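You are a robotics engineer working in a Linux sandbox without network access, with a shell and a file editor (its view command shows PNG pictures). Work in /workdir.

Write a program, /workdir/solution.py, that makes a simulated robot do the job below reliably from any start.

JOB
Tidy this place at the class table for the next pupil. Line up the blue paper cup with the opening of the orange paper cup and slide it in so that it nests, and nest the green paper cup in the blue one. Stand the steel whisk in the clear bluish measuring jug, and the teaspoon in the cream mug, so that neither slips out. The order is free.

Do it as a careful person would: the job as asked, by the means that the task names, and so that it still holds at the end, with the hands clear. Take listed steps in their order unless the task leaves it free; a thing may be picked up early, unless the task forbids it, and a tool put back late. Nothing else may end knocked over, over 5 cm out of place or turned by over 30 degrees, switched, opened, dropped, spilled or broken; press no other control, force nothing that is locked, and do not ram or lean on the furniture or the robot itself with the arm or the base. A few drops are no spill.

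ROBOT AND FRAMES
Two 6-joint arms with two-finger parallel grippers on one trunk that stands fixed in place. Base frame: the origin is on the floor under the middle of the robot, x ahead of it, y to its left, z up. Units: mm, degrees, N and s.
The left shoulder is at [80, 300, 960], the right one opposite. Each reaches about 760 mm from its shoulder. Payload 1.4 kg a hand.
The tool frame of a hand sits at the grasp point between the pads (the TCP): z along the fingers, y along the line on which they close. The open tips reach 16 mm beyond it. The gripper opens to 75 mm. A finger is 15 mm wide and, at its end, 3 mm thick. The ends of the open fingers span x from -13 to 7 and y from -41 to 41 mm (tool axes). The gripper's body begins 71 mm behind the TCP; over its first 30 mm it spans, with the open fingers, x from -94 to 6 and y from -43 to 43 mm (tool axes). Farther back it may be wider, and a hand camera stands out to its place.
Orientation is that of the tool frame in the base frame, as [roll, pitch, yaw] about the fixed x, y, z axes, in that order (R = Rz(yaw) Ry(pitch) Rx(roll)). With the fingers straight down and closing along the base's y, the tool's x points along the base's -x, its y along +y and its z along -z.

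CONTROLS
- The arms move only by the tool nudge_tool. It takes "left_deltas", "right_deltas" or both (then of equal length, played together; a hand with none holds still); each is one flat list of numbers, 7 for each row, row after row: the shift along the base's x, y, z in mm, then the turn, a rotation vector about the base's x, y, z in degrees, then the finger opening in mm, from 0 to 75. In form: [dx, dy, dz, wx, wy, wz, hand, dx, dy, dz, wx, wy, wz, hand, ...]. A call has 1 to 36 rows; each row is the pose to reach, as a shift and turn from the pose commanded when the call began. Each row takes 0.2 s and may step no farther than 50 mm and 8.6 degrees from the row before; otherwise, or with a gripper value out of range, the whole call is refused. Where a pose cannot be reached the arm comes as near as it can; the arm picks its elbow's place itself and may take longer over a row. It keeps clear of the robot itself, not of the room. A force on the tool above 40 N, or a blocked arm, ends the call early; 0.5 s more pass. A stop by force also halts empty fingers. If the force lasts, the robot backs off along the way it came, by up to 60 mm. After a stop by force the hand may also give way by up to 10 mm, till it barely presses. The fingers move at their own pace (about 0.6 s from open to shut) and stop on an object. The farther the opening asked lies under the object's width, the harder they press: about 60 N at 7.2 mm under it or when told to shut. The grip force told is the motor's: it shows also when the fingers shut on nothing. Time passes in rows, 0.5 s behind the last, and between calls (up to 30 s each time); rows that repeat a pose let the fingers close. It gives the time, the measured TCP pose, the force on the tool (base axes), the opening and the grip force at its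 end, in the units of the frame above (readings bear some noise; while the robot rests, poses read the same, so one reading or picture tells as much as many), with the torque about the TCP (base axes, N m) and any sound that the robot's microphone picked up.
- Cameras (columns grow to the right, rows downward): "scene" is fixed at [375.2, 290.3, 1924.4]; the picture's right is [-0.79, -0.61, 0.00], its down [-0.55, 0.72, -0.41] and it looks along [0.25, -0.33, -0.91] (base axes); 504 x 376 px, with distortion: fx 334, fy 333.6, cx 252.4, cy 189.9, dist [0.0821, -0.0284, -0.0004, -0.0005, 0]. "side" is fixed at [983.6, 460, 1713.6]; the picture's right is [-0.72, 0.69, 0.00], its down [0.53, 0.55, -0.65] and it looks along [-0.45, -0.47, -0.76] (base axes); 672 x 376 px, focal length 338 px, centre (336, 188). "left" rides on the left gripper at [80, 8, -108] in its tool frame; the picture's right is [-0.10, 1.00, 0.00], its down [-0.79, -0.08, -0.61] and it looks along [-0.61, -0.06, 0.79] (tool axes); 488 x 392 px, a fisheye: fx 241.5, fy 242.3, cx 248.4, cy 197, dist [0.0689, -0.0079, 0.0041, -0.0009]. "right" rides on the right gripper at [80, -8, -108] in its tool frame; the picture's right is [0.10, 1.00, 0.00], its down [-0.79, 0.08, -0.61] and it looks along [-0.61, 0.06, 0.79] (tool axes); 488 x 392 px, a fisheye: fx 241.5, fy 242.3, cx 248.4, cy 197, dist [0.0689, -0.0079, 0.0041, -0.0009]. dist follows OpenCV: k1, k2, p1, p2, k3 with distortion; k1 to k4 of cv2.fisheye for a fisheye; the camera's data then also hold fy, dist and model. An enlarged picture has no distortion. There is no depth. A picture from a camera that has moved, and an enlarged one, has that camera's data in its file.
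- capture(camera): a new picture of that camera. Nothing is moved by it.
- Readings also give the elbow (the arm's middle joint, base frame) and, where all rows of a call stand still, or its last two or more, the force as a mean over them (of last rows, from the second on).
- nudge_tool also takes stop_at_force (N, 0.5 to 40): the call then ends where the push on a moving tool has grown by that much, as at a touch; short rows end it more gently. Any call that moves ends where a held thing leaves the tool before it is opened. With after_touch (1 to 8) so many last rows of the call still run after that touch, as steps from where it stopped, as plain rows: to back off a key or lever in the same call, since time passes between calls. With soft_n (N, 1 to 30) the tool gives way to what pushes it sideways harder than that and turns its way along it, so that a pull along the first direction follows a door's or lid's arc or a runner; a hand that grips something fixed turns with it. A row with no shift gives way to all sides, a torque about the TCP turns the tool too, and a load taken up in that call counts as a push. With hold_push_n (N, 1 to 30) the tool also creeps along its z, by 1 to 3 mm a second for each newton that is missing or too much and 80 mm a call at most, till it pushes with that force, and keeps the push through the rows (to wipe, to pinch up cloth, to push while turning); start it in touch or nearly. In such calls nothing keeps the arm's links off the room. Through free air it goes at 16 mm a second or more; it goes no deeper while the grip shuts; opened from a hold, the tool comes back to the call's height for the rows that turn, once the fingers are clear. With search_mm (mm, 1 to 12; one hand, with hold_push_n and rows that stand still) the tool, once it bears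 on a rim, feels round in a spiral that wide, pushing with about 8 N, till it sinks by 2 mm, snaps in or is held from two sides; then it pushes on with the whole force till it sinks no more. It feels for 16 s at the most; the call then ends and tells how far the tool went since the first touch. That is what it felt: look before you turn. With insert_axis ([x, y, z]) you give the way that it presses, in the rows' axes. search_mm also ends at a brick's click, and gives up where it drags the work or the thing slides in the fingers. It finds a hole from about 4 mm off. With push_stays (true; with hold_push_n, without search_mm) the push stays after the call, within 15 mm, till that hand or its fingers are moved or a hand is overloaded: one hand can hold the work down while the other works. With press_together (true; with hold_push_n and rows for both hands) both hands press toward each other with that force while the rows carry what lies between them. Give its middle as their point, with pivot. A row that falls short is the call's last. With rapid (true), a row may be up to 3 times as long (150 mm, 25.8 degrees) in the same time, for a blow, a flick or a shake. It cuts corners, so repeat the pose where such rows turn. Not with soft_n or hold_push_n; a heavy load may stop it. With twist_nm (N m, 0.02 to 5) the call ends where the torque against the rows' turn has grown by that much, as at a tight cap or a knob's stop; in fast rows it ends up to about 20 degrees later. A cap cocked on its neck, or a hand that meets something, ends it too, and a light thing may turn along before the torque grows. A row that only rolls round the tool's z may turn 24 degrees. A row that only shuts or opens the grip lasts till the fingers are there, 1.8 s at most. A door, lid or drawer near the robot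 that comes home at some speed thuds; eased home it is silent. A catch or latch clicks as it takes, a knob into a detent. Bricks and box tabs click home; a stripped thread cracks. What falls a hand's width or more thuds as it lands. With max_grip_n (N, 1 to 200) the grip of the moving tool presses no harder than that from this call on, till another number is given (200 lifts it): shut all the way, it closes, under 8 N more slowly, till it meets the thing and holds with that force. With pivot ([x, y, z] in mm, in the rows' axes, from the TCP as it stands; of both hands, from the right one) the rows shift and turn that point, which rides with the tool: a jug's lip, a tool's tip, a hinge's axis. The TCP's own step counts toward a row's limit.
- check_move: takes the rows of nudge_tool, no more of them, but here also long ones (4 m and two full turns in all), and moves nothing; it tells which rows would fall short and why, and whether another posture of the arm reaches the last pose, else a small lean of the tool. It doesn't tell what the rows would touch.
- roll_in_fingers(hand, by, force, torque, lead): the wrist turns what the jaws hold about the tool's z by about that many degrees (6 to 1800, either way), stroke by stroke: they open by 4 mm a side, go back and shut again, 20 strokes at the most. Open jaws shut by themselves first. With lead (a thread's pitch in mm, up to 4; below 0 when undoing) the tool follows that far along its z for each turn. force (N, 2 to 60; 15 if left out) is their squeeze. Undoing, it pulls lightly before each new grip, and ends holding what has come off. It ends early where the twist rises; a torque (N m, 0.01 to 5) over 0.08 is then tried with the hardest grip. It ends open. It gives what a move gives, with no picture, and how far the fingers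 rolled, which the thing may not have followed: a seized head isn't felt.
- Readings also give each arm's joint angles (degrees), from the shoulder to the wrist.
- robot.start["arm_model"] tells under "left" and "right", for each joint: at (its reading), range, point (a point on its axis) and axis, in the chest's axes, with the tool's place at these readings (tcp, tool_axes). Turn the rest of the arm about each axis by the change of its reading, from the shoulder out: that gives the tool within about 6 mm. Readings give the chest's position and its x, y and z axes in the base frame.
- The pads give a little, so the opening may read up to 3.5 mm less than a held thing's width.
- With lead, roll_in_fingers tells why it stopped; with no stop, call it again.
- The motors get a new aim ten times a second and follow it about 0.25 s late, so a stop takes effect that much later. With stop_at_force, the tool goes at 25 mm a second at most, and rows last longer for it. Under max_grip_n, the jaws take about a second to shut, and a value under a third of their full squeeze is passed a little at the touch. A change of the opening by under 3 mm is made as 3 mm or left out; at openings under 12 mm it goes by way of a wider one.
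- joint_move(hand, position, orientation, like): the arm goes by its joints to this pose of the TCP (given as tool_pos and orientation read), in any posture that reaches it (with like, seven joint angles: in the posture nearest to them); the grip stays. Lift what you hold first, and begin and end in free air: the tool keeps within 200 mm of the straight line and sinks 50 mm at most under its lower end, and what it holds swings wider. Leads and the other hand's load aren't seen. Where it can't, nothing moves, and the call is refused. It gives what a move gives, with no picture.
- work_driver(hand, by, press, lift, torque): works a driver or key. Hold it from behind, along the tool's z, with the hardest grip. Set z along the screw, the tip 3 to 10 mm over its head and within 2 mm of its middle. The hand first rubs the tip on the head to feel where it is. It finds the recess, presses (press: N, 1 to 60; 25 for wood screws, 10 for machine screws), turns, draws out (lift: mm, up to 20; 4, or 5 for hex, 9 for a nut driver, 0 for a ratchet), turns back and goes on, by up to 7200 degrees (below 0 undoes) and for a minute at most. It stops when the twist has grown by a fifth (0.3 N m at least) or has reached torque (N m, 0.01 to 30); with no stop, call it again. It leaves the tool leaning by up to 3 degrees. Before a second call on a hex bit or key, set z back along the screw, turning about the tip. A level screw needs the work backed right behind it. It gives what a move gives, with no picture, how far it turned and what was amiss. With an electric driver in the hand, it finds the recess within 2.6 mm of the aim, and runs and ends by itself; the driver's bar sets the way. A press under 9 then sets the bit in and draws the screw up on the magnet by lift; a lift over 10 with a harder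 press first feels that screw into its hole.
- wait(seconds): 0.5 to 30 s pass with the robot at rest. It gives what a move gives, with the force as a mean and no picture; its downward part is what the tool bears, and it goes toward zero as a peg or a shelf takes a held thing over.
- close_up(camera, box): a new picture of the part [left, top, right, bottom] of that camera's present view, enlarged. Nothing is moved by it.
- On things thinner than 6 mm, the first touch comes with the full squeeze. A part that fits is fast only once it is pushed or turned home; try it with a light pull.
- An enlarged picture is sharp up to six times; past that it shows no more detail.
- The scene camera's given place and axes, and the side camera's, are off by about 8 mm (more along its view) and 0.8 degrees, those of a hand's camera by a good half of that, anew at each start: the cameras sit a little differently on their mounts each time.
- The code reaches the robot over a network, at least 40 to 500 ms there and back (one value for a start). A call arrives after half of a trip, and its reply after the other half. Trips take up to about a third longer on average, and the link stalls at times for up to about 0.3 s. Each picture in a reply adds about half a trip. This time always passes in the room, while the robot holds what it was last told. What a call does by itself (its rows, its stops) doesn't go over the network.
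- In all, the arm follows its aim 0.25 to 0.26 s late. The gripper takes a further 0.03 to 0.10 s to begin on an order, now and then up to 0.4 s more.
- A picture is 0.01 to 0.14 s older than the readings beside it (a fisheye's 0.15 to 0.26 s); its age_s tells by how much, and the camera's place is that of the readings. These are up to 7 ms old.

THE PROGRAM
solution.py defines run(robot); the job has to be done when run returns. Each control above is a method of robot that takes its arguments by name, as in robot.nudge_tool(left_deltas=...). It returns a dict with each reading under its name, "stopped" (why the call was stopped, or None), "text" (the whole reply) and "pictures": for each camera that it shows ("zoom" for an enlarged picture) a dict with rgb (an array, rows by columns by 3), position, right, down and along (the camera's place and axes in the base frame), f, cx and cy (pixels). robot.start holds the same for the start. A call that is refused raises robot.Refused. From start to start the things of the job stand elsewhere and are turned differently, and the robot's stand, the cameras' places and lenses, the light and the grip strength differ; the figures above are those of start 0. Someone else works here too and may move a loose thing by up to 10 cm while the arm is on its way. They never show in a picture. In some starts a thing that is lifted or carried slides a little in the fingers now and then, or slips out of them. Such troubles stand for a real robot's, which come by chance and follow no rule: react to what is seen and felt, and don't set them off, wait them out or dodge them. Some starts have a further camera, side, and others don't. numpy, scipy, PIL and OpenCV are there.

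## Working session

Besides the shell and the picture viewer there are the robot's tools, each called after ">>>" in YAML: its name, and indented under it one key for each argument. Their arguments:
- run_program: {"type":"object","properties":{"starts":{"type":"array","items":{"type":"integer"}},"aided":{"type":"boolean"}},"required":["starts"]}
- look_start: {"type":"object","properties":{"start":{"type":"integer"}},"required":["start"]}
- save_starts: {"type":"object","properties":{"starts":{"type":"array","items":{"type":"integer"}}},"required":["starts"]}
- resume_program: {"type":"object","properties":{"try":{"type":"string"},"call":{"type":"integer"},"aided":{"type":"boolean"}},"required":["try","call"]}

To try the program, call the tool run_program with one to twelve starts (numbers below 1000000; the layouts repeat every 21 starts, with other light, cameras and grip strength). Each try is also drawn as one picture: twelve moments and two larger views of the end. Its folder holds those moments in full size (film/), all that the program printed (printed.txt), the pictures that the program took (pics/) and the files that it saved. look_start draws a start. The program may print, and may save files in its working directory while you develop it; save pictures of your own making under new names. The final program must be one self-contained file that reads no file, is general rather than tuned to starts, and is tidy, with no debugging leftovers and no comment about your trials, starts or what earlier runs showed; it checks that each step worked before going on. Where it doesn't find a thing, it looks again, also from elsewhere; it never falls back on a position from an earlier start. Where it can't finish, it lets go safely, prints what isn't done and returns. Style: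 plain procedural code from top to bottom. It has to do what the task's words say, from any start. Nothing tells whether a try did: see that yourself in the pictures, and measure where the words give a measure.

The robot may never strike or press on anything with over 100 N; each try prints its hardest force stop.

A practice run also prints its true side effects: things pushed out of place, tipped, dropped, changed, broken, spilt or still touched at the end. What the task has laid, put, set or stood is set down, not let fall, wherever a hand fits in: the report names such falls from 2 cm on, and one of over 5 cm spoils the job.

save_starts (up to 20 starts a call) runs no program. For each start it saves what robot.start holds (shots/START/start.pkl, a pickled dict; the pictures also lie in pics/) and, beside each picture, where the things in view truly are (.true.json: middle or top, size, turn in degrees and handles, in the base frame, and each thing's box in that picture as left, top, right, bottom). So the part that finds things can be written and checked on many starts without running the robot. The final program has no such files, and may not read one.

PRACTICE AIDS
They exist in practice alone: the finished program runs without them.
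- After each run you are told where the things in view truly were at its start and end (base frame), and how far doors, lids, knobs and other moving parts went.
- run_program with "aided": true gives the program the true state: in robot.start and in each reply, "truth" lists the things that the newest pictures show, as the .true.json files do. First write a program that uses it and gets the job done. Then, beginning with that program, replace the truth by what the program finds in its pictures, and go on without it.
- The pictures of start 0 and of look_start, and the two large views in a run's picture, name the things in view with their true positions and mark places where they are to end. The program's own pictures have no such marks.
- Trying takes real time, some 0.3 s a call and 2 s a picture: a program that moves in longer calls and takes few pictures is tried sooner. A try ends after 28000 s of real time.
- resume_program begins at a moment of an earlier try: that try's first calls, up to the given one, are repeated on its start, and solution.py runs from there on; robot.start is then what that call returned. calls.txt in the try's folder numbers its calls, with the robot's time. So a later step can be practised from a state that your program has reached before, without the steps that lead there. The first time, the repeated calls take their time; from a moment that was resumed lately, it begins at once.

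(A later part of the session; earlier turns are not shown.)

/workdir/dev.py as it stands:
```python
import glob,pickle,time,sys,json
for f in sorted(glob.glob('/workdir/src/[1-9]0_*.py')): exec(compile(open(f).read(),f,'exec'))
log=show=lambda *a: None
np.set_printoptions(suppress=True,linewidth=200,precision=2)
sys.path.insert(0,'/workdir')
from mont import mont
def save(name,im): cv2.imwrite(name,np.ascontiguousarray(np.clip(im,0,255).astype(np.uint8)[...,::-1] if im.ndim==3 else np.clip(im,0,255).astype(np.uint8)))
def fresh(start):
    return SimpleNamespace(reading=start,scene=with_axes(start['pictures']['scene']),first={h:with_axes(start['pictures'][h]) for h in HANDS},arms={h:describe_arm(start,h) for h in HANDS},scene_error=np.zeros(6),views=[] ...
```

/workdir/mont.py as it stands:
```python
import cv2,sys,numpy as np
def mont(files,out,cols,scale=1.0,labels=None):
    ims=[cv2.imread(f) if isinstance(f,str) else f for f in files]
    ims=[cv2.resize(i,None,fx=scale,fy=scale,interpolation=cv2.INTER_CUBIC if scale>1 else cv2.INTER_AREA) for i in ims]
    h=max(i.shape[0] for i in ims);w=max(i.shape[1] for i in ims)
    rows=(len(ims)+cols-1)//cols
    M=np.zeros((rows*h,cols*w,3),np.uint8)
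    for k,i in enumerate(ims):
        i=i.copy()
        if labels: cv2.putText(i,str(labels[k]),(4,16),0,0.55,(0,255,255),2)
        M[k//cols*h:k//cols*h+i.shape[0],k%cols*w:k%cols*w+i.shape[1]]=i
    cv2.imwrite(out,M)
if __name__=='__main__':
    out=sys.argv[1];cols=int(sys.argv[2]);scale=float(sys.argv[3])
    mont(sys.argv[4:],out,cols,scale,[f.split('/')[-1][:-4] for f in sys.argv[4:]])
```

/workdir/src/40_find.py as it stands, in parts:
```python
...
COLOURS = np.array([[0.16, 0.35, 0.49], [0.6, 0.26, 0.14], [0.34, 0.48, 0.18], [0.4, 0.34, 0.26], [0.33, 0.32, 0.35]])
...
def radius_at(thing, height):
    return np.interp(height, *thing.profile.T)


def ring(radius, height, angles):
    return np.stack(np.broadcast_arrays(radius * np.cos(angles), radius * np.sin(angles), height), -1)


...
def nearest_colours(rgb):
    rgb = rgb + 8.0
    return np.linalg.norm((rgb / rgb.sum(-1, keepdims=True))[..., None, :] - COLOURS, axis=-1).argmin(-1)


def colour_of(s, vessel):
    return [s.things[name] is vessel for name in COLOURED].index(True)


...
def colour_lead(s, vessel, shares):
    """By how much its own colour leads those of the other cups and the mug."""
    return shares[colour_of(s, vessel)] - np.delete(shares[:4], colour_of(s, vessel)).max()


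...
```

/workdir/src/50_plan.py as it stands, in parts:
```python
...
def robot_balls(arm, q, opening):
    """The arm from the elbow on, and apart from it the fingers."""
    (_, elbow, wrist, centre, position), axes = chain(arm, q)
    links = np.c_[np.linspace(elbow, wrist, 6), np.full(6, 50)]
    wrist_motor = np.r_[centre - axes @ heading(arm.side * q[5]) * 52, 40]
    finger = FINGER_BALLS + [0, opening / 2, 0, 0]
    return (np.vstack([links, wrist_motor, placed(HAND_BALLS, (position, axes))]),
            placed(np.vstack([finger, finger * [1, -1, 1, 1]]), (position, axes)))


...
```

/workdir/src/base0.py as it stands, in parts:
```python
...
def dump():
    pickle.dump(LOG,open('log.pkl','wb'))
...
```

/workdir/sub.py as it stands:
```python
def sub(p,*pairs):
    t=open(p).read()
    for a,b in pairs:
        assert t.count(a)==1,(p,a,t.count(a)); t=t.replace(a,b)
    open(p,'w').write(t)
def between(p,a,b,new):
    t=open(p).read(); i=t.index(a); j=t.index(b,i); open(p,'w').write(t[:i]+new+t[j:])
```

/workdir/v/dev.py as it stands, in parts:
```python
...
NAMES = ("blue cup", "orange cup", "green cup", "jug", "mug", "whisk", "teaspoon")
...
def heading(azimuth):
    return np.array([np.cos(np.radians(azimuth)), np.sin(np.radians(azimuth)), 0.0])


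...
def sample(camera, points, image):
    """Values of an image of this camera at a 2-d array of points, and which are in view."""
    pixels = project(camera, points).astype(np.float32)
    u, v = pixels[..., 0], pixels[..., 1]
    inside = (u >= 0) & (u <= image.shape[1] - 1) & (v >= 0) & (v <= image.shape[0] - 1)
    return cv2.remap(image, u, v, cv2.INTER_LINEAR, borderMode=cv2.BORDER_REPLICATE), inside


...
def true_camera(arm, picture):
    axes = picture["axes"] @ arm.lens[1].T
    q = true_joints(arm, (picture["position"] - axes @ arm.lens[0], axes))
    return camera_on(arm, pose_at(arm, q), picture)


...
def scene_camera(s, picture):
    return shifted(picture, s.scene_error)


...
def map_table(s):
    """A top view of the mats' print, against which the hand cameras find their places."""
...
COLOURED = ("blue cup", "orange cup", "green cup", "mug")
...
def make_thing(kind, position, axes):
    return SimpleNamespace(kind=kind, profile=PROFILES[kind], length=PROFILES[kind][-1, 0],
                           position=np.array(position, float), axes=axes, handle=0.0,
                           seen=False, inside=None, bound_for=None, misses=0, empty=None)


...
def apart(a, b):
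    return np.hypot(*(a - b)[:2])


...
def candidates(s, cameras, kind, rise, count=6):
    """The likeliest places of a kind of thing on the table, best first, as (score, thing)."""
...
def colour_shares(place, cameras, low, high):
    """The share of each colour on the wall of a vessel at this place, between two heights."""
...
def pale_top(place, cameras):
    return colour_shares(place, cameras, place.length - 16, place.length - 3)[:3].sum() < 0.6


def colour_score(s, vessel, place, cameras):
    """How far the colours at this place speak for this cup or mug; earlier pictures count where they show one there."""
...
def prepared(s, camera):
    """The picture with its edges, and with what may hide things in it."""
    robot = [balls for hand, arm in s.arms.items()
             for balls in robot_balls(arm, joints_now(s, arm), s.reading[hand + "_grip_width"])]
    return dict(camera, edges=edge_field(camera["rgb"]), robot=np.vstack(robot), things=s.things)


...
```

View /workdir/v/a.png

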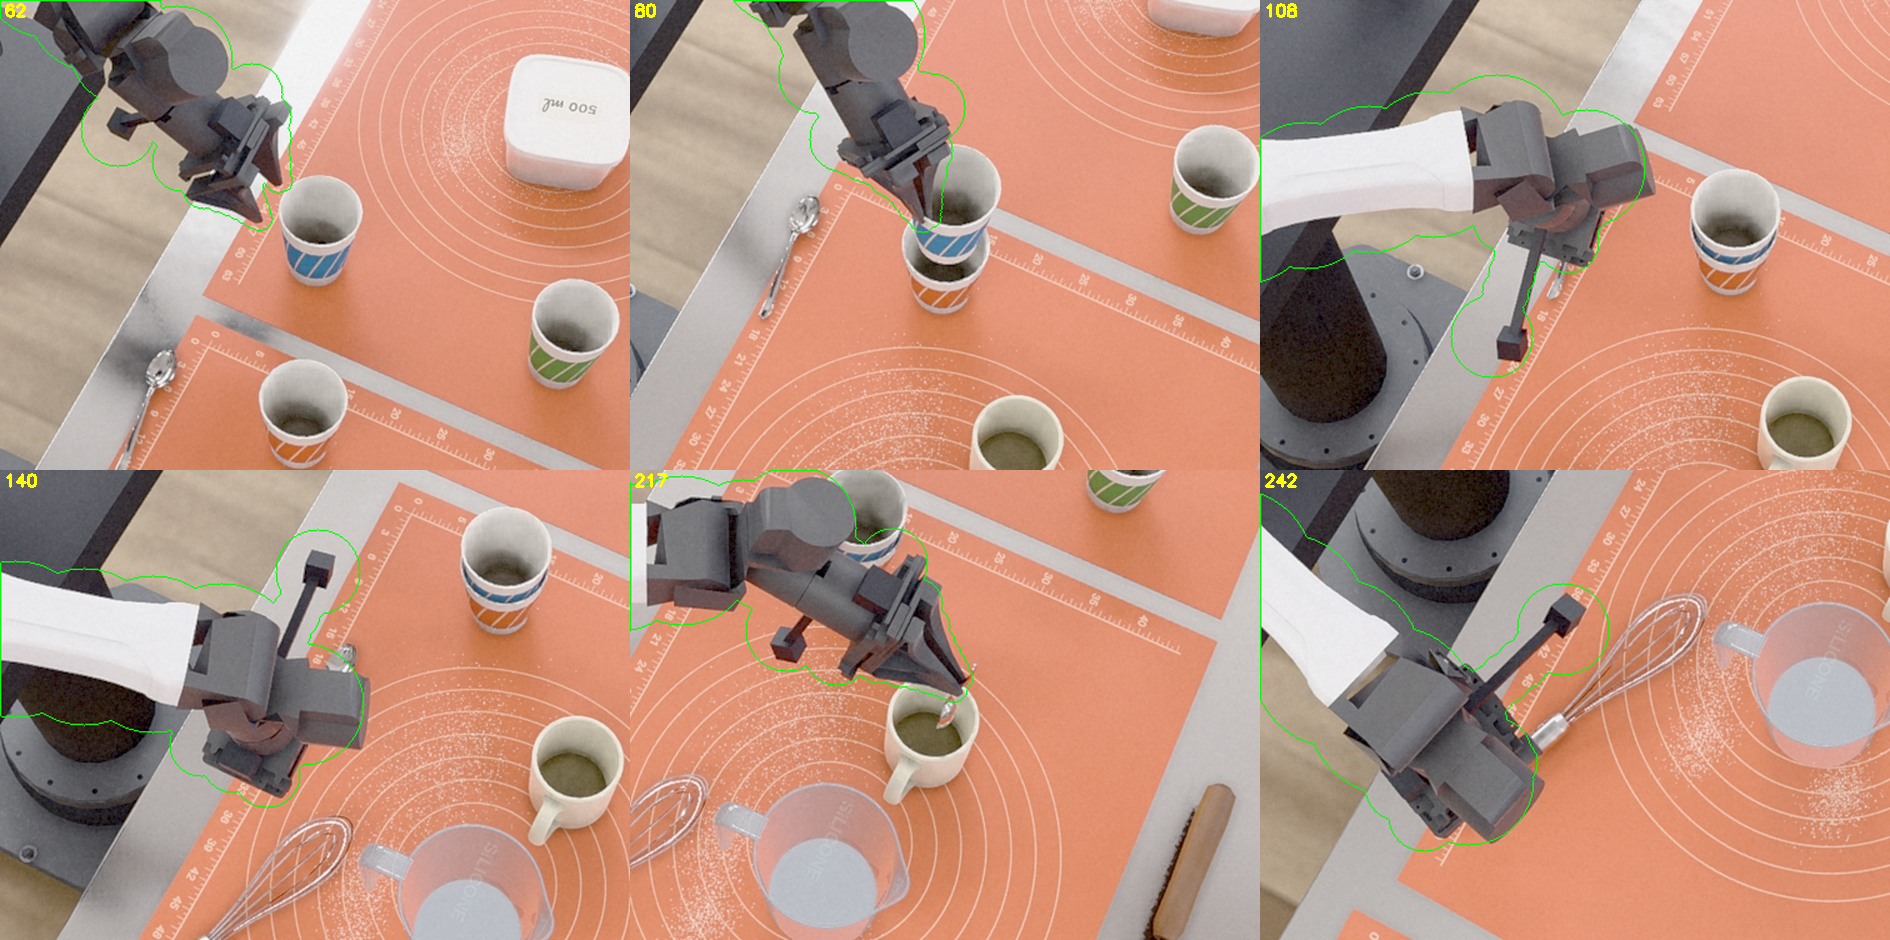

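```bash
cd /workdir; export OMP_NUM_THREADS=1; sed -i 's/heading(arm.side \* q\[5\]) \* 52, 40\]/heading(arm.side * q[5]) * 60, 42]/' src/50_plan.py; cat efind.py; cat > t44.py <<'E'
exec(open('dev.py').read())
run=sys.argv[1]; s=pickle.load(open(f'runs/{run}/state2.pkl','rb')); C=pickle.load(open(f'runs/{run}/calls.pkl','rb'))
above=[prepared(s,scene_camera(s,t)) for t in s.tiles]
ims=[]
for score,g in candidates(s,above,'cup',0)[:5]:
    print(round(score,2),g.position[:2],'over',colour_shares(g,above,25,72),'top',colour_shares(g,above,84,97),[round(colour_score(s,s.things[n],g,above),2) for n in COLOURED])
    print('    ',[(i,int(pale_top(g,[c])),*np.round(colour_shares(g,[c],25,72)*10).astype(int).tolist()) for i,c in enumerate(s.glimpses) if colour_shares(g,[c],25,72).sum()>0])
mont([c['rgb'][...,::-1].copy() for c in s.glimpses],'v/a.png',4,0.9,list(range(12)))
E
python t44.py 038_start107
```

```text
from elooks import *
log=show=lambda *a: None
files=sorted(glob.glob('runs/0*/state2.pkl'))[int(sys.argv[1])::2]
for f in files:
    d=f.rsplit('/',1)[0]; s=pickle.load(open(f,'rb')); C=pickle.load(open(d+'/calls.pkl','rb')); T=C[0][2].get('truth')
    if not T: continue
    for arm in s.arms.values(): arm.__dict__.setdefault('drift',np.zeros(3))
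    s.glimpses=[true_camera(*g) if isinstance(g,tuple) else g for g in getattr(s,'glimpses',[(v.arm,v.picture) for v in s.views])]
    s.things={name: make_thing(name.split()[-1], np.zeros(3), np.eye(3)) for name in NAMES}; map_table(s)
    above=[prepared(s,scene_camera(s,t)) for t in s.tiles]
    cups=[t for t in T if t['name']=='paper cup']; tr=dict(zip(COLOURED,cups)); tr.update({t['name'].split()[-1]:t for t in T if t['name'].split()[-1] in NAMES})
    out=[]
    for name,th in s.things.items():
        ok=find(s,th,above); t=tr[name]; c=np.array(t['centre'])-{'mug':19,'jug':15}.get(name,0)*heading(t['yaw'])
        out.append(f"{name[:2]} {'' if ok else 'NOT '}{apart(c,middle_of(th)):.0f} L{likeness(th,above):.2f}"+(f" h{(th.handle-t['yaw']+180)%360-180:.0f}" if name in HANDLE else ''))
    print(d[5:],'|'.join(out),flush=True)
1.48 [606.5 287. ] over [0.   0.   0.   0.89 0.11] top [0.   0.36 0.   0.64 0.  ] [np.float64(-0.52), np.float64(-0.51), np.float64(0.14), np.float64(-0.14)]
     [(0, 1, 0, 0, 8, 2, 0), (1, 1, 0, 0, 8, 2, 0), (3, 1, 0, 0, 8, 2, 0), (4, 1, 0, 0, 0, 0, 10), (6, 1, 0, 0, 10, 0, 0), (7, 1, 0, 0, 9, 1, 0), (8, 1, 0, 7, 0, 1, 2), (9, 1, 0, 0, 10, 0, 0), (11, 1, 0, 0, 10, 0, 0)]
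1.46 [426.5 209. ] over [0. 0. 0. 1. 0.] top [0.   0.   0.   0.72 0.28] [np.float64(0.2), np.float64(-0.52), np.float64(-0.54), np.float64(-0.2)]
     [(1, 1, 1, 2, 0, 3, 4), (4, 1, 8, 0, 0, 0, 2), (6, 1, 10, 0, 0, 0, 0), (7, 1, 10, 0, 0, 0, 0), (8, 1, 10, 0, 0, 0, 0), (11, 1, 9, 0, 0, 0, 1)]
1.38 [708.5 141.5] over [0.   0.44 0.   0.56 0.  ] top [0.   0.87 0.   0.13 0.  ] [-inf, -inf, -inf, -inf]
     [(0, 1, 0, 10, 0, 0, 0), (1, 1, 0, 9, 0, 1, 0), (2, 1, 0, 8, 0, 2, 0), (3, 1, 0, 10, 0, 0, 0), (4, 1, 0, 10, 0, 0, 0), (5, 1, 0, 10, 0, 0, 0), (6, 1, 0, 2, 0, 6, 2), (7, 1, 0, 10, 0, 0, 0), (8, 1, 0, 0, 0, 0, 10), (9, 1, 0, 10, 0, 0, 0), (10, 1, 0, 10, 0, 0, 0), (11, 1, 0, 10, 0, 0, 0)]
0.76 [738.5 -10. ] over [0. 0. 0. 1. 0.] top [0. 0. 0. 1. 0.] [np.float64(-0.92), np.float64(-0.87), np.float64(-0.92), np.float64(0.87)]
     [(0, 1, 0, 0, 0, 10, 0), (1, 1, 0, 3, 0, 7, 0), (2, 1, 0, 0, 0, 7, 3), (3, 1, 0, 0, 0, 9, 1), (4, 1, 0, 0, 0, 10, 0), (5, 1, 0, 0, 0, 10, 0), (6, 1, 0, 0, 0, 10, 0), (7, 1, 0, 3, 0, 7, 0), (8, 1, 0, 1, 0, 9, 0), (9, 1, 0, 0, 0, 10, 0), (10, 1, 0, 0, 0, 10, 0), (11, 1, 0, 0, 0, 10, 0)]
0.47 [ 693.5 -164.5] over [0.   0.68 0.   0.32 0.  ] top [0.   0.02 0.   0.98 0.  ] [-inf, np.float64(-0.01), -inf, -inf]
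     [(0, 1, 0, 0, 0, 1, 9), (1, 1, 0, 0, 0, 0, 10), (2, 1, 0, 0, 0, 0, 10), (3, 1, 0, 0, 0, 0, 10), (4, 1, 0, 0, 0, 3, 7), (5, 1, 0, 0, 0, 0, 9), (6, 1, 0, 1, 0, 2, 8), (7, 1, 0, 1, 0, 2, 7), (8, 1, 0, 2, 0, 8, 0), (9, 1, 0, 1, 0, 2, 7), (10, 1, 0, 0, 0, 0, 10), (11, 1, 0, 1, 0, 2, 7)]
```

View /workdir/v/a.png

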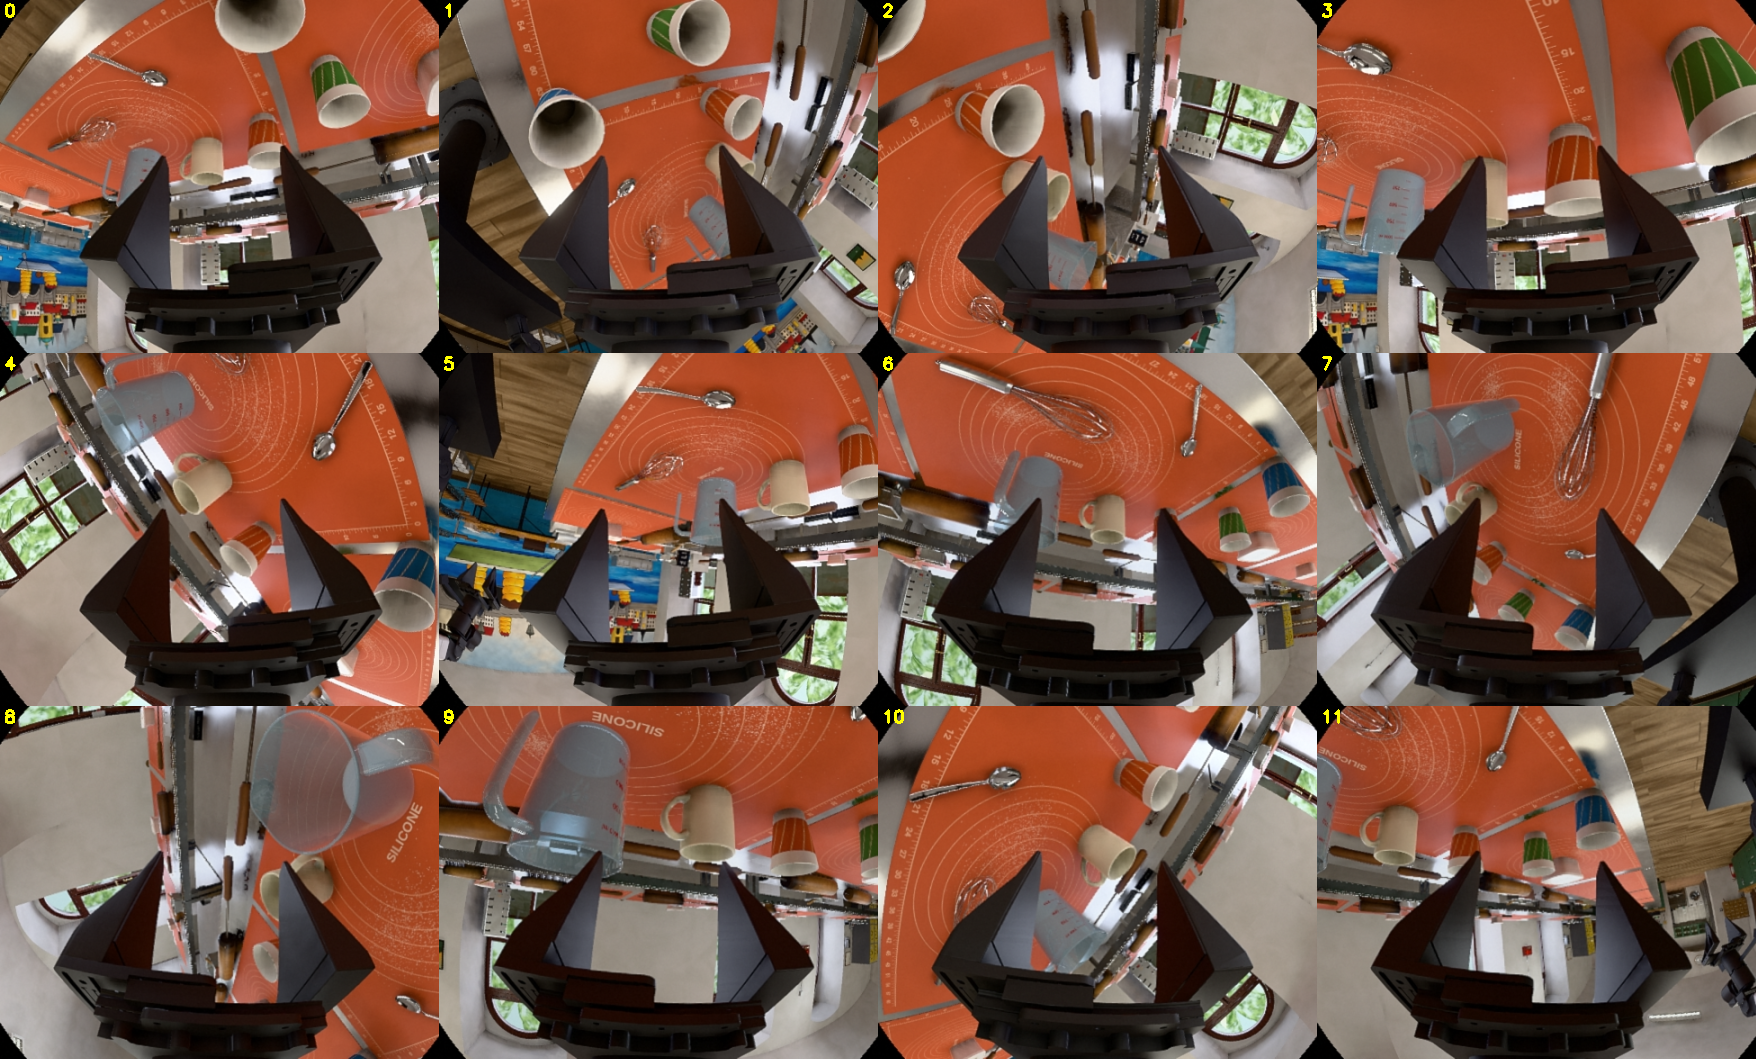

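```bash
cd /workdir; export OMP_NUM_THREADS=1; grep -n "def colour_shares" -A34 src/40_find.py | sed -n 1,36p; grep -n "def located" -A18 src/60_tasks.py; grep -n "def guesses" -A36 src/60_tasks.py
```

```text
312:def colour_shares(place, cameras, low, high):
313-    """The share of each colour on the wall of a vessel at this place, between two heights."""
314-    seen = [np.zeros((0, 3))]
315-    for camera in cameras:
316-        eye = (camera["position"] - place.position) @ place.axes
317-        height, angle = np.meshgrid(np.linspace(low, high, 8), np.arctan2(eye[1], eye[0]) + np.linspace(-0.6, 0.6, 8))
318-        wall = ring(radius_at(place, height), height, angle) @ place.axes.T + place.position
319-        rgb, inside = sample(camera, wall, camera["rgb"])
320-        seen.append(rgb[inside & (rgb.max(-1) > 35)])
321-    colours = nearest_colours(np.concatenate(seen))
322-    return np.bincount(colours, minlength=len(COLOURS)) / max(len(colours), 1)
323-
324-
325-def colour_lead(s, vessel, shares):
326-    """By how much its own colour leads those of the other cups and the mug."""
327-    return shares[colour_of(s, vessel)] - np.delete(shares[:4], colour_of(s, vessel)).max()
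328-
329-
330-def pale_top(place, cameras):
331-    return colour_shares(place, cameras, place.length - 16, place.length - 3)[:3].sum() < 0.6
332-
333-
334-def colour_score(s, vessel, place, cameras):
335-    """How far the colours at this place speak for this cup or mug; earlier pictures count where they show one there."""
336-    wall = colour_shares(place, cameras, 25, 72)
337-    if not pale_top(place, cameras) or wall[:3].max() > wall[colour_of(s, vessel)] + 0.35:
338-        return -np.inf
339-    earlier = [camera for camera in s.glimpses if pale_top(place, [camera])]
340-    return colour_lead(s, vessel, colour_shares(place, cameras + earlier, 25, 72))
341-
342-
343-def fallen(s, cup, cameras):
344-    """The likeliest pose of a cup that lies on its side, at the largest patch of its colour."""
345-    step = 2
346-    rgb, covered = mosaic(cameras, level_grid(AREA, TABLE + np.mean(LYING["cup"]), step))
38:def located(s, thing, cameras, leeway=0.0):
39-    """Correct the place of a thing, with all that is nested with it; tells whether the pictures show it there."""
40-    group = stack(s, thing)
41-    top = topmost(group)
42-    before, eye = pose_of(top), cameras[0]["position"]
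43-    fit_on_table(top, cameras)
44-    show(s, 'located', top, cameras, before) #DBG
45-    if likeness(top, cameras) < SURE[top.kind] - leeway:
46-        top.position, top.axes = before
47-        set_eye(cameras[0], eye)
48-        return False
49-    for other in group:
50-        other.position = other.position + (top.position - before[0]) * (other is not top)
51-    return True
52-
53-
54-def hidden(thing, cameras):
55-    return len(supports(thing, cameras)) < 4
56-
101:def guesses(s, group, cameras):
102-    """The likeliest poses of a group's topmost thing; a single cup may also have fallen over."""
103-    top, options = topmost(group), []
104-    rise = FLOOR["cup"] * (len(group) - 1) * (top.kind == "cup")
105-    for score, guess in candidates(s, cameras, top.kind, rise):
106-        if top.kind in ("cup", "mug"):
107-            score += colour_score(s, group[0], make_thing(top.kind, *raised(pose_of(guess), -UP * rise)), cameras)
108-        if score > -np.inf and possible(s, guess, cameras[0]):
109-            options.append((score + 0.3 * (apart(guess.position, top.position) < 130), guess))
110-    yield from [guess for _, guess in sorted(options, key=first_of, reverse=True)[:3]]
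111-    if top.kind == "cup" and len(group) == 1 and "arm" not in cameras[0]:
112-        yield from [guess for guess in [fallen(s, top, cameras)] if possible(s, guess, cameras[0])]
113-
114-
115-def find(s, thing, cameras):
116-    """Search the table for a thing, with all that is in it; tells whether it was found."""
117-    group = stack(s, thing)
118-    top, last = topmost(group), [pose_of(member) for member in group]
119-    start = top.position
120-    for guess in guesses(s, group, cameras):
121-        for member, (position, _) in zip(group, last):
122-            member.position, member.seen = position + guess.position - start, True
123-        top.axes = guess.axes
124-        if located(s, thing, cameras):
125-            if thing.kind in HANDLE:
126-                thing.handle = find_handle(thing, cameras + s.glimpses)
127-            thing.bound_for = None
128-            return True
129-        for member, pose in zip(group, last):
130-            (member.position, member.axes), member.seen = pose, False
131-    return False
132-
133-
134-def survey(s):
135-    """Look over the table from above: what is still in its place, what is in its vessel, and where the rest is."""
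136-    above = [prepared(s, scene_camera(s, tile)) for tile in photograph_table(s)]
137-    held = [arm.held.thing for arm in s.arms.values() if arm.held]
```

```bash
cd /workdir; export OMP_NUM_THREADS=1; cat > mkcol.py <<'E'
"""per calibrated state: tiles, glimpses and the cup/mug candidates with their true identity"""
exec(open('dev.py').read()); import os
for f in sorted(glob.glob('runs/0*/state2.pkl'))[int(sys.argv[1])::2]:
    d=f.rsplit('/',1)[0]; o=f'v/col_{d[5:]}.pkl'
    if os.path.exists(o): continue
    s=pickle.load(open(f,'rb')); C=pickle.load(open(d+'/calls.pkl','rb')); T=C[0][2].get('truth'); del C
    if not T: continue
    for arm in s.arms.values(): arm.__dict__.setdefault('drift',np.zeros(3))
    s.glimpses=[true_camera(*g) if isinstance(g,tuple) else g for g in getattr(s,'glimpses',[(v.arm,v.picture) for v in s.views])]
    s.things={name: make_thing(name.split()[-1], np.zeros(3), np.eye(3)) for name in NAMES}; map_table(s)
    above=[prepared(s,scene_camera(s,t)) for t in s.tiles]
    cups=[t for t in T if t['name']=='paper cup']; tr=dict(zip(COLOURED,cups)); tr.update({t['name'].split()[-1]:t for t in T if t['name'].split()[-1] in NAMES})
    if len(cups)!=3: print('cups',d,len(cups)); continue
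    P={n:np.array(t['centre'])-{'mug':19,'jug':15}.get(n,0)*heading(t['yaw']) for n,t in tr.items()}
    cand=[(k,sc,g,next((n for n in P if apart(P[n],g.position)<25),None)) for k in ('cup','mug') for sc,g in candidates(s,above,k,0)]
    strip=lambda c:{k:v for k,v in c.items() if k not in('edges','robot','things','arm')}
    pickle.dump(([strip(c) for c in above],[strip(c) for c in s.glimpses],cand),open(o,'wb'))
E
(python mkcol.py 0 &) ; python mkcol.py 1; sleep 5; ls v/col_* | wc -l
```

```text
32
```

```bash
cd /workdir; export OMP_NUM_THREADS=1; python - <<'E'
from sub import *
between('src/40_find.py','def colour_shares','def colour_lead','''def colour_shares(place, cameras, low, high):
    """The share of each colour on the wall of a vessel at this place, between two heights; it is hidden from above."""
    seen = [np.zeros((0, 3))]
    for camera in cameras:
        eye = (camera["position"] - place.position) @ place.axes
        height, angle = np.meshgrid(np.linspace(low, high, 8), np.arctan2(eye[1], eye[0]) + np.linspace(-0.6, 0.6, 8))
        wall = ring(radius_at(place, height), height, angle) @ place.axes.T + place.position
        rgb, inside = sample(camera, wall, camera["rgb"])
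        if np.hypot(eye[0], eye[1]) > radius_at(place, low) + 0.3 * (eye[2] - low):
            seen.append(rgb[inside & (rgb.max(-1) > 35)])
    colours = nearest_colours(np.concatenate(seen))
    return np.bincount(colours, minlength=len(COLOURS)) / max(len(colours), 1)


''')
between('src/40_find.py','def pale_top','def fallen','''def pale_top(place, cameras):
    return colour_shares(place, cameras, place.length - 10, place.length - 2)[:3].sum() < 0.6


def colour_score(s, vessel, place, cameras):
    """How far the colours at this place speak for this cup or mug; earlier pictures count where these don't tell."""
    wall = colour_shares(place, cameras, 25, 72)
    if not pale_top(place, cameras) or wall[:3].max() > wall[colour_of(s, vessel)] + 0.35:
        return -np.inf
    if colour_lead(s, vessel, wall) < 0.5:
        earlier = [camera for camera in s.glimpses if pale_top(place, [camera])]
        wall = colour_shares(place, cameras + earlier, 25, 72)
    return colour_lead(s, vessel, wall)


''')
E
cat > ecol2.py <<'E'
exec(open('dev.py').read())
s=SimpleNamespace(things={name: make_thing(name.split()[-1], np.zeros(3), np.eye(3)) for name in NAMES})
T={};F={}
for f in sorted(glob.glob('v/col_*.pkl')):
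    above,s.glimpses,cand=pickle.load(open(f,'rb'))
    for n in COLOURED:
        got=False
        for k,sc,g,true in cand:
            if k!=s.things[n].kind: continue
            e=above[0]['position']-g.position; ang=np.degrees(np.arctan2(np.hypot(*e[:2])-30,e[2]))
            v=colour_score(s,s.things[n],g,above); now=colour_lead(s,s.things[n],colour_shares(g,above,25,72))
            if true==n: T.setdefault(n,[]).append((round(v,2),round(now,2),round(ang),f[7:-4])); got=True
            else: F.setdefault((n,true),[]).append((round(v,2),round(now,2),round(sc,2),round(ang),f[7:-4]))
        if not got: print('no candidate',n,f)
P=lambda L:' '.join('('+' '.join(str(x) for x in t)+')' for t in L)
for n,L in T.items(): print('TRUE',n,len(L),P(sorted(L)[:4]),'\n     now',P(sorted([t for t in L if t[1]],key=lambda t:t[1])[:4]))
for n,L in F.items(): print('false',n,len(L),P(sorted(L)[::-1][:2]))
E
python ecol2.py
```

```text
TRUE blue cup 32 (0.5 0.0 11 21_start16) (0.53 0.0 11 24_start16) (0.55 0.0 12 17_start5) (0.57 0.0 12 06_start5) 
     now (0.58 0.45 18 06_start10) (0.61 0.61 26 21_start36) (0.63 0.63 18 06_start6) (0.65 0.65 30 38_start123)
TRUE orange cup 32 (0.55 0.55 24 38_start123) (0.62 0.0 5 20_start4) (0.63 0.0 16 21_start24) (0.65 0.0 7 06_start3) 
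     now (0.55 0.55 24 38_start123) (0.69 0.69 22 06_start10) (0.88 0.88 19 17_start1) (0.89 0.89 19 06_start6)
TRUE green cup 32 (0.18 0.43 26 06_start10) (0.2 0.0 3 17_start5) (0.24 0.0 3 06_start5) (0.39 0.3 17 38_start122) 
     now (0.39 0.3 17 38_start122) (0.64 0.36 25 24_start40) (0.63 0.38 19 20_start2) (0.46 0.41 20 17_start1)
TRUE mug 34 (0.52 0.0 13 38_start122) (0.54 0.0 10 21_start23) (0.78 0.0 10 20_start12) (0.78 0.0 10 24_start12) 
     now (0.95 0.95 17 38_start123) (1.0 1.0 24 06_start0) (1.0 1.0 25 06_start10) (1.0 1.0 19 06_start5)
false ('blue cup', 'green cup') 32 (-0.58 0.0 1.45 3 17_start5) (-0.6 0.0 1.44 3 06_start5)
false ('blue cup', 'orange cup') 32 (-0.73 0.0 1.53 5 20_start4) (-0.78 0.0 1.21 16 21_start24)
false ('blue cup', None) 57 (0.82 0.82 0.37 19 20_start8) (0.82 0.82 0.37 19 06_start8)
false ('blue cup', 'mug') 32 (-0.77 0.0 0.8 10 24_start12) (-0.77 0.0 0.8 10 20_start12)
false ('orange cup', 'blue cup') 32 (-0.55 0.0 1.29 12 17_start5) (-0.57 0.0 1.3 12 06_start5)
false ('orange cup', 'green cup') 32 (-0.55 0.0 1.45 3 17_start5) (-0.57 0.0 1.44 3 06_start5)
false ('orange cup', None) 57 (1.0 1.0 0.47 26 21_start24) (0.99 0.99 0.47 28 21_start16)
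false ('orange cup', 'mug') 32 (-0.77 0.0 0.8 10 24_start12) (-0.77 0.0 0.8 10 20_start12)
false ('green cup', 'blue cup') 32 (-0.55 0.0 1.29 12 17_start5) (-0.57 0.0 1.3 12 06_start5)
false ('green cup', 'orange cup') 32 (-0.73 0.0 1.53 5 20_start4) (-0.78 0.0 1.21 16 21_start24)
false ('green cup', None) 57 (-0.17 0.0 0.53 16 20_start4) (-0.17 -0.08 0.29 23 20_start12)
false ('green cup', 'mug') 32 (-0.77 0.0 0.8 10 24_start12) (-0.77 0.0 0.8 10 20_start12)
false ('mug', 'blue cup') 32 (-0.13 0.05 0.62 17 06_start10) (-0.22 0.0 0.63 11 21_start16)
false ('mug', 'orange cup') 32 (-0.38 0.0 0.66 16 21_start24) (-0.42 0.0 0.81 6 20_start4)
false ('mug', 'green cup') 32 (0.08 0.03 0.53 25 06_start10) (0.07 0.0 0.77 3 17_start5)
false ('mug', None) 53 (0.9 0.0 0.25 16 06_start3) (0.87 0.0 0.25 14 21_start12)
false ('blue cup', 'jug') 6 (-0.02 0.0 0.67 9 06_start8) (-0.02 0.0 0.66 9 20_start8)
false ('orange cup', 'jug') 6 (-0.02 0.0 0.67 9 06_start8) (-0.02 0.0 0.66 9 20_start8)
false ('green cup', 'jug') 6 (-0.02 0.0 0.67 9 06_start8) (-0.02 0.0 0.66 9 20_start8)
false ('mug', 'jug') 9 (0.22 0.45 0.33 17 21_start23) (0.21 0.35 0.34 17 24_start23)
false ('blue cup', 'teaspoon') 1 (-0.96 0.0 0.33 16 21_start36)
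false ('orange cup', 'teaspoon') 1 (0.92 0.0 0.33 16 21_start36)
false ('green cup', 'teaspoon') 1 (-0.96 0.0 0.33 16 21_start36)
```

```bash
cd /workdir && ls && wc -l src/*.py && cat mk.sh final.sh
```

```text
addtool.py
addtool2.py
cal_005_start2.pkl
cal_005_start7.pkl
cmd.py
creep.py
cuptl.py
dev.py
dist.py
ecol.py
ecol2.py
efind.py
efirst.py
ehandle.py
eheld.py
elbow.py
elooks.py
enest.py
enest2.py
esurvey.py
etable.py
final.sh
fit.py
fit2.py
gauge.pkl
lag.py
lc.py
lg.sh
lint.py
log.txt
meas.py
mk.sh
mkcol.py
mkfirst.py
mklooks.py
mont.py
moves.py
pics
pool.py
r2.py
r2b.py
reg.py
reg_005_start2.pkl
reg_005_start7.pkl
replay.py
runs
samples.py
score.py
score_show.py
short.py
shots
solution.py
src
src_bak1
src_bak2
src_bak3
src_bak4
src_bak5
src_bak6
start0
stateat.py
sub.py
sview.py
t.py
t40.py
t41.py
t42.py
t43.py
t44.py
tdiff.py
tfall.py
tin2.py
tin3.py
tin4.py
tinside.py
tland.py
tlie.py
tlie2.py
tmc.py
tools_list.py
tplan.py
track.py
truecam.py
truepose.py
tsearch.py
tshape.py
v
vballs.py
vfirst.py
vhandle.py
walk.py
walk2.py
walk3.py
   171 src/10_geom.py
   204 src/20_arm.py
   254 src/30_calib.py
   378 src/40_find.py
   312 src/50_plan.py
   396 src/60_tasks.py
    56 src/90_run.py
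    39 src/base0.py
    52 src/cam0.py
    75 src/devwrap.py
    26 src/exp1.py
    57 src/exp10.py
    59 src/exp11.py
    24 src/exp12.py
    29 src/exp2.py
    10 src/exp3.py
    12 src/exp4.py
     9 src/exp5.py
    17 src/exp6.py
    22 src/exp7.py
    21 src/exp8.py
    67 src/exp9.py
    51 src/kin0.py
  2341 total
#!/bin/bash
# mk.sh expfile : dev build
cd /workdir; cat src/[1-8]0_*.py $1 src/devwrap.py > solution.py
#!/bin/bash
cd /workdir; cat src/[1-9]0_*.py | grep -v '#DBG$' > solution.py
```

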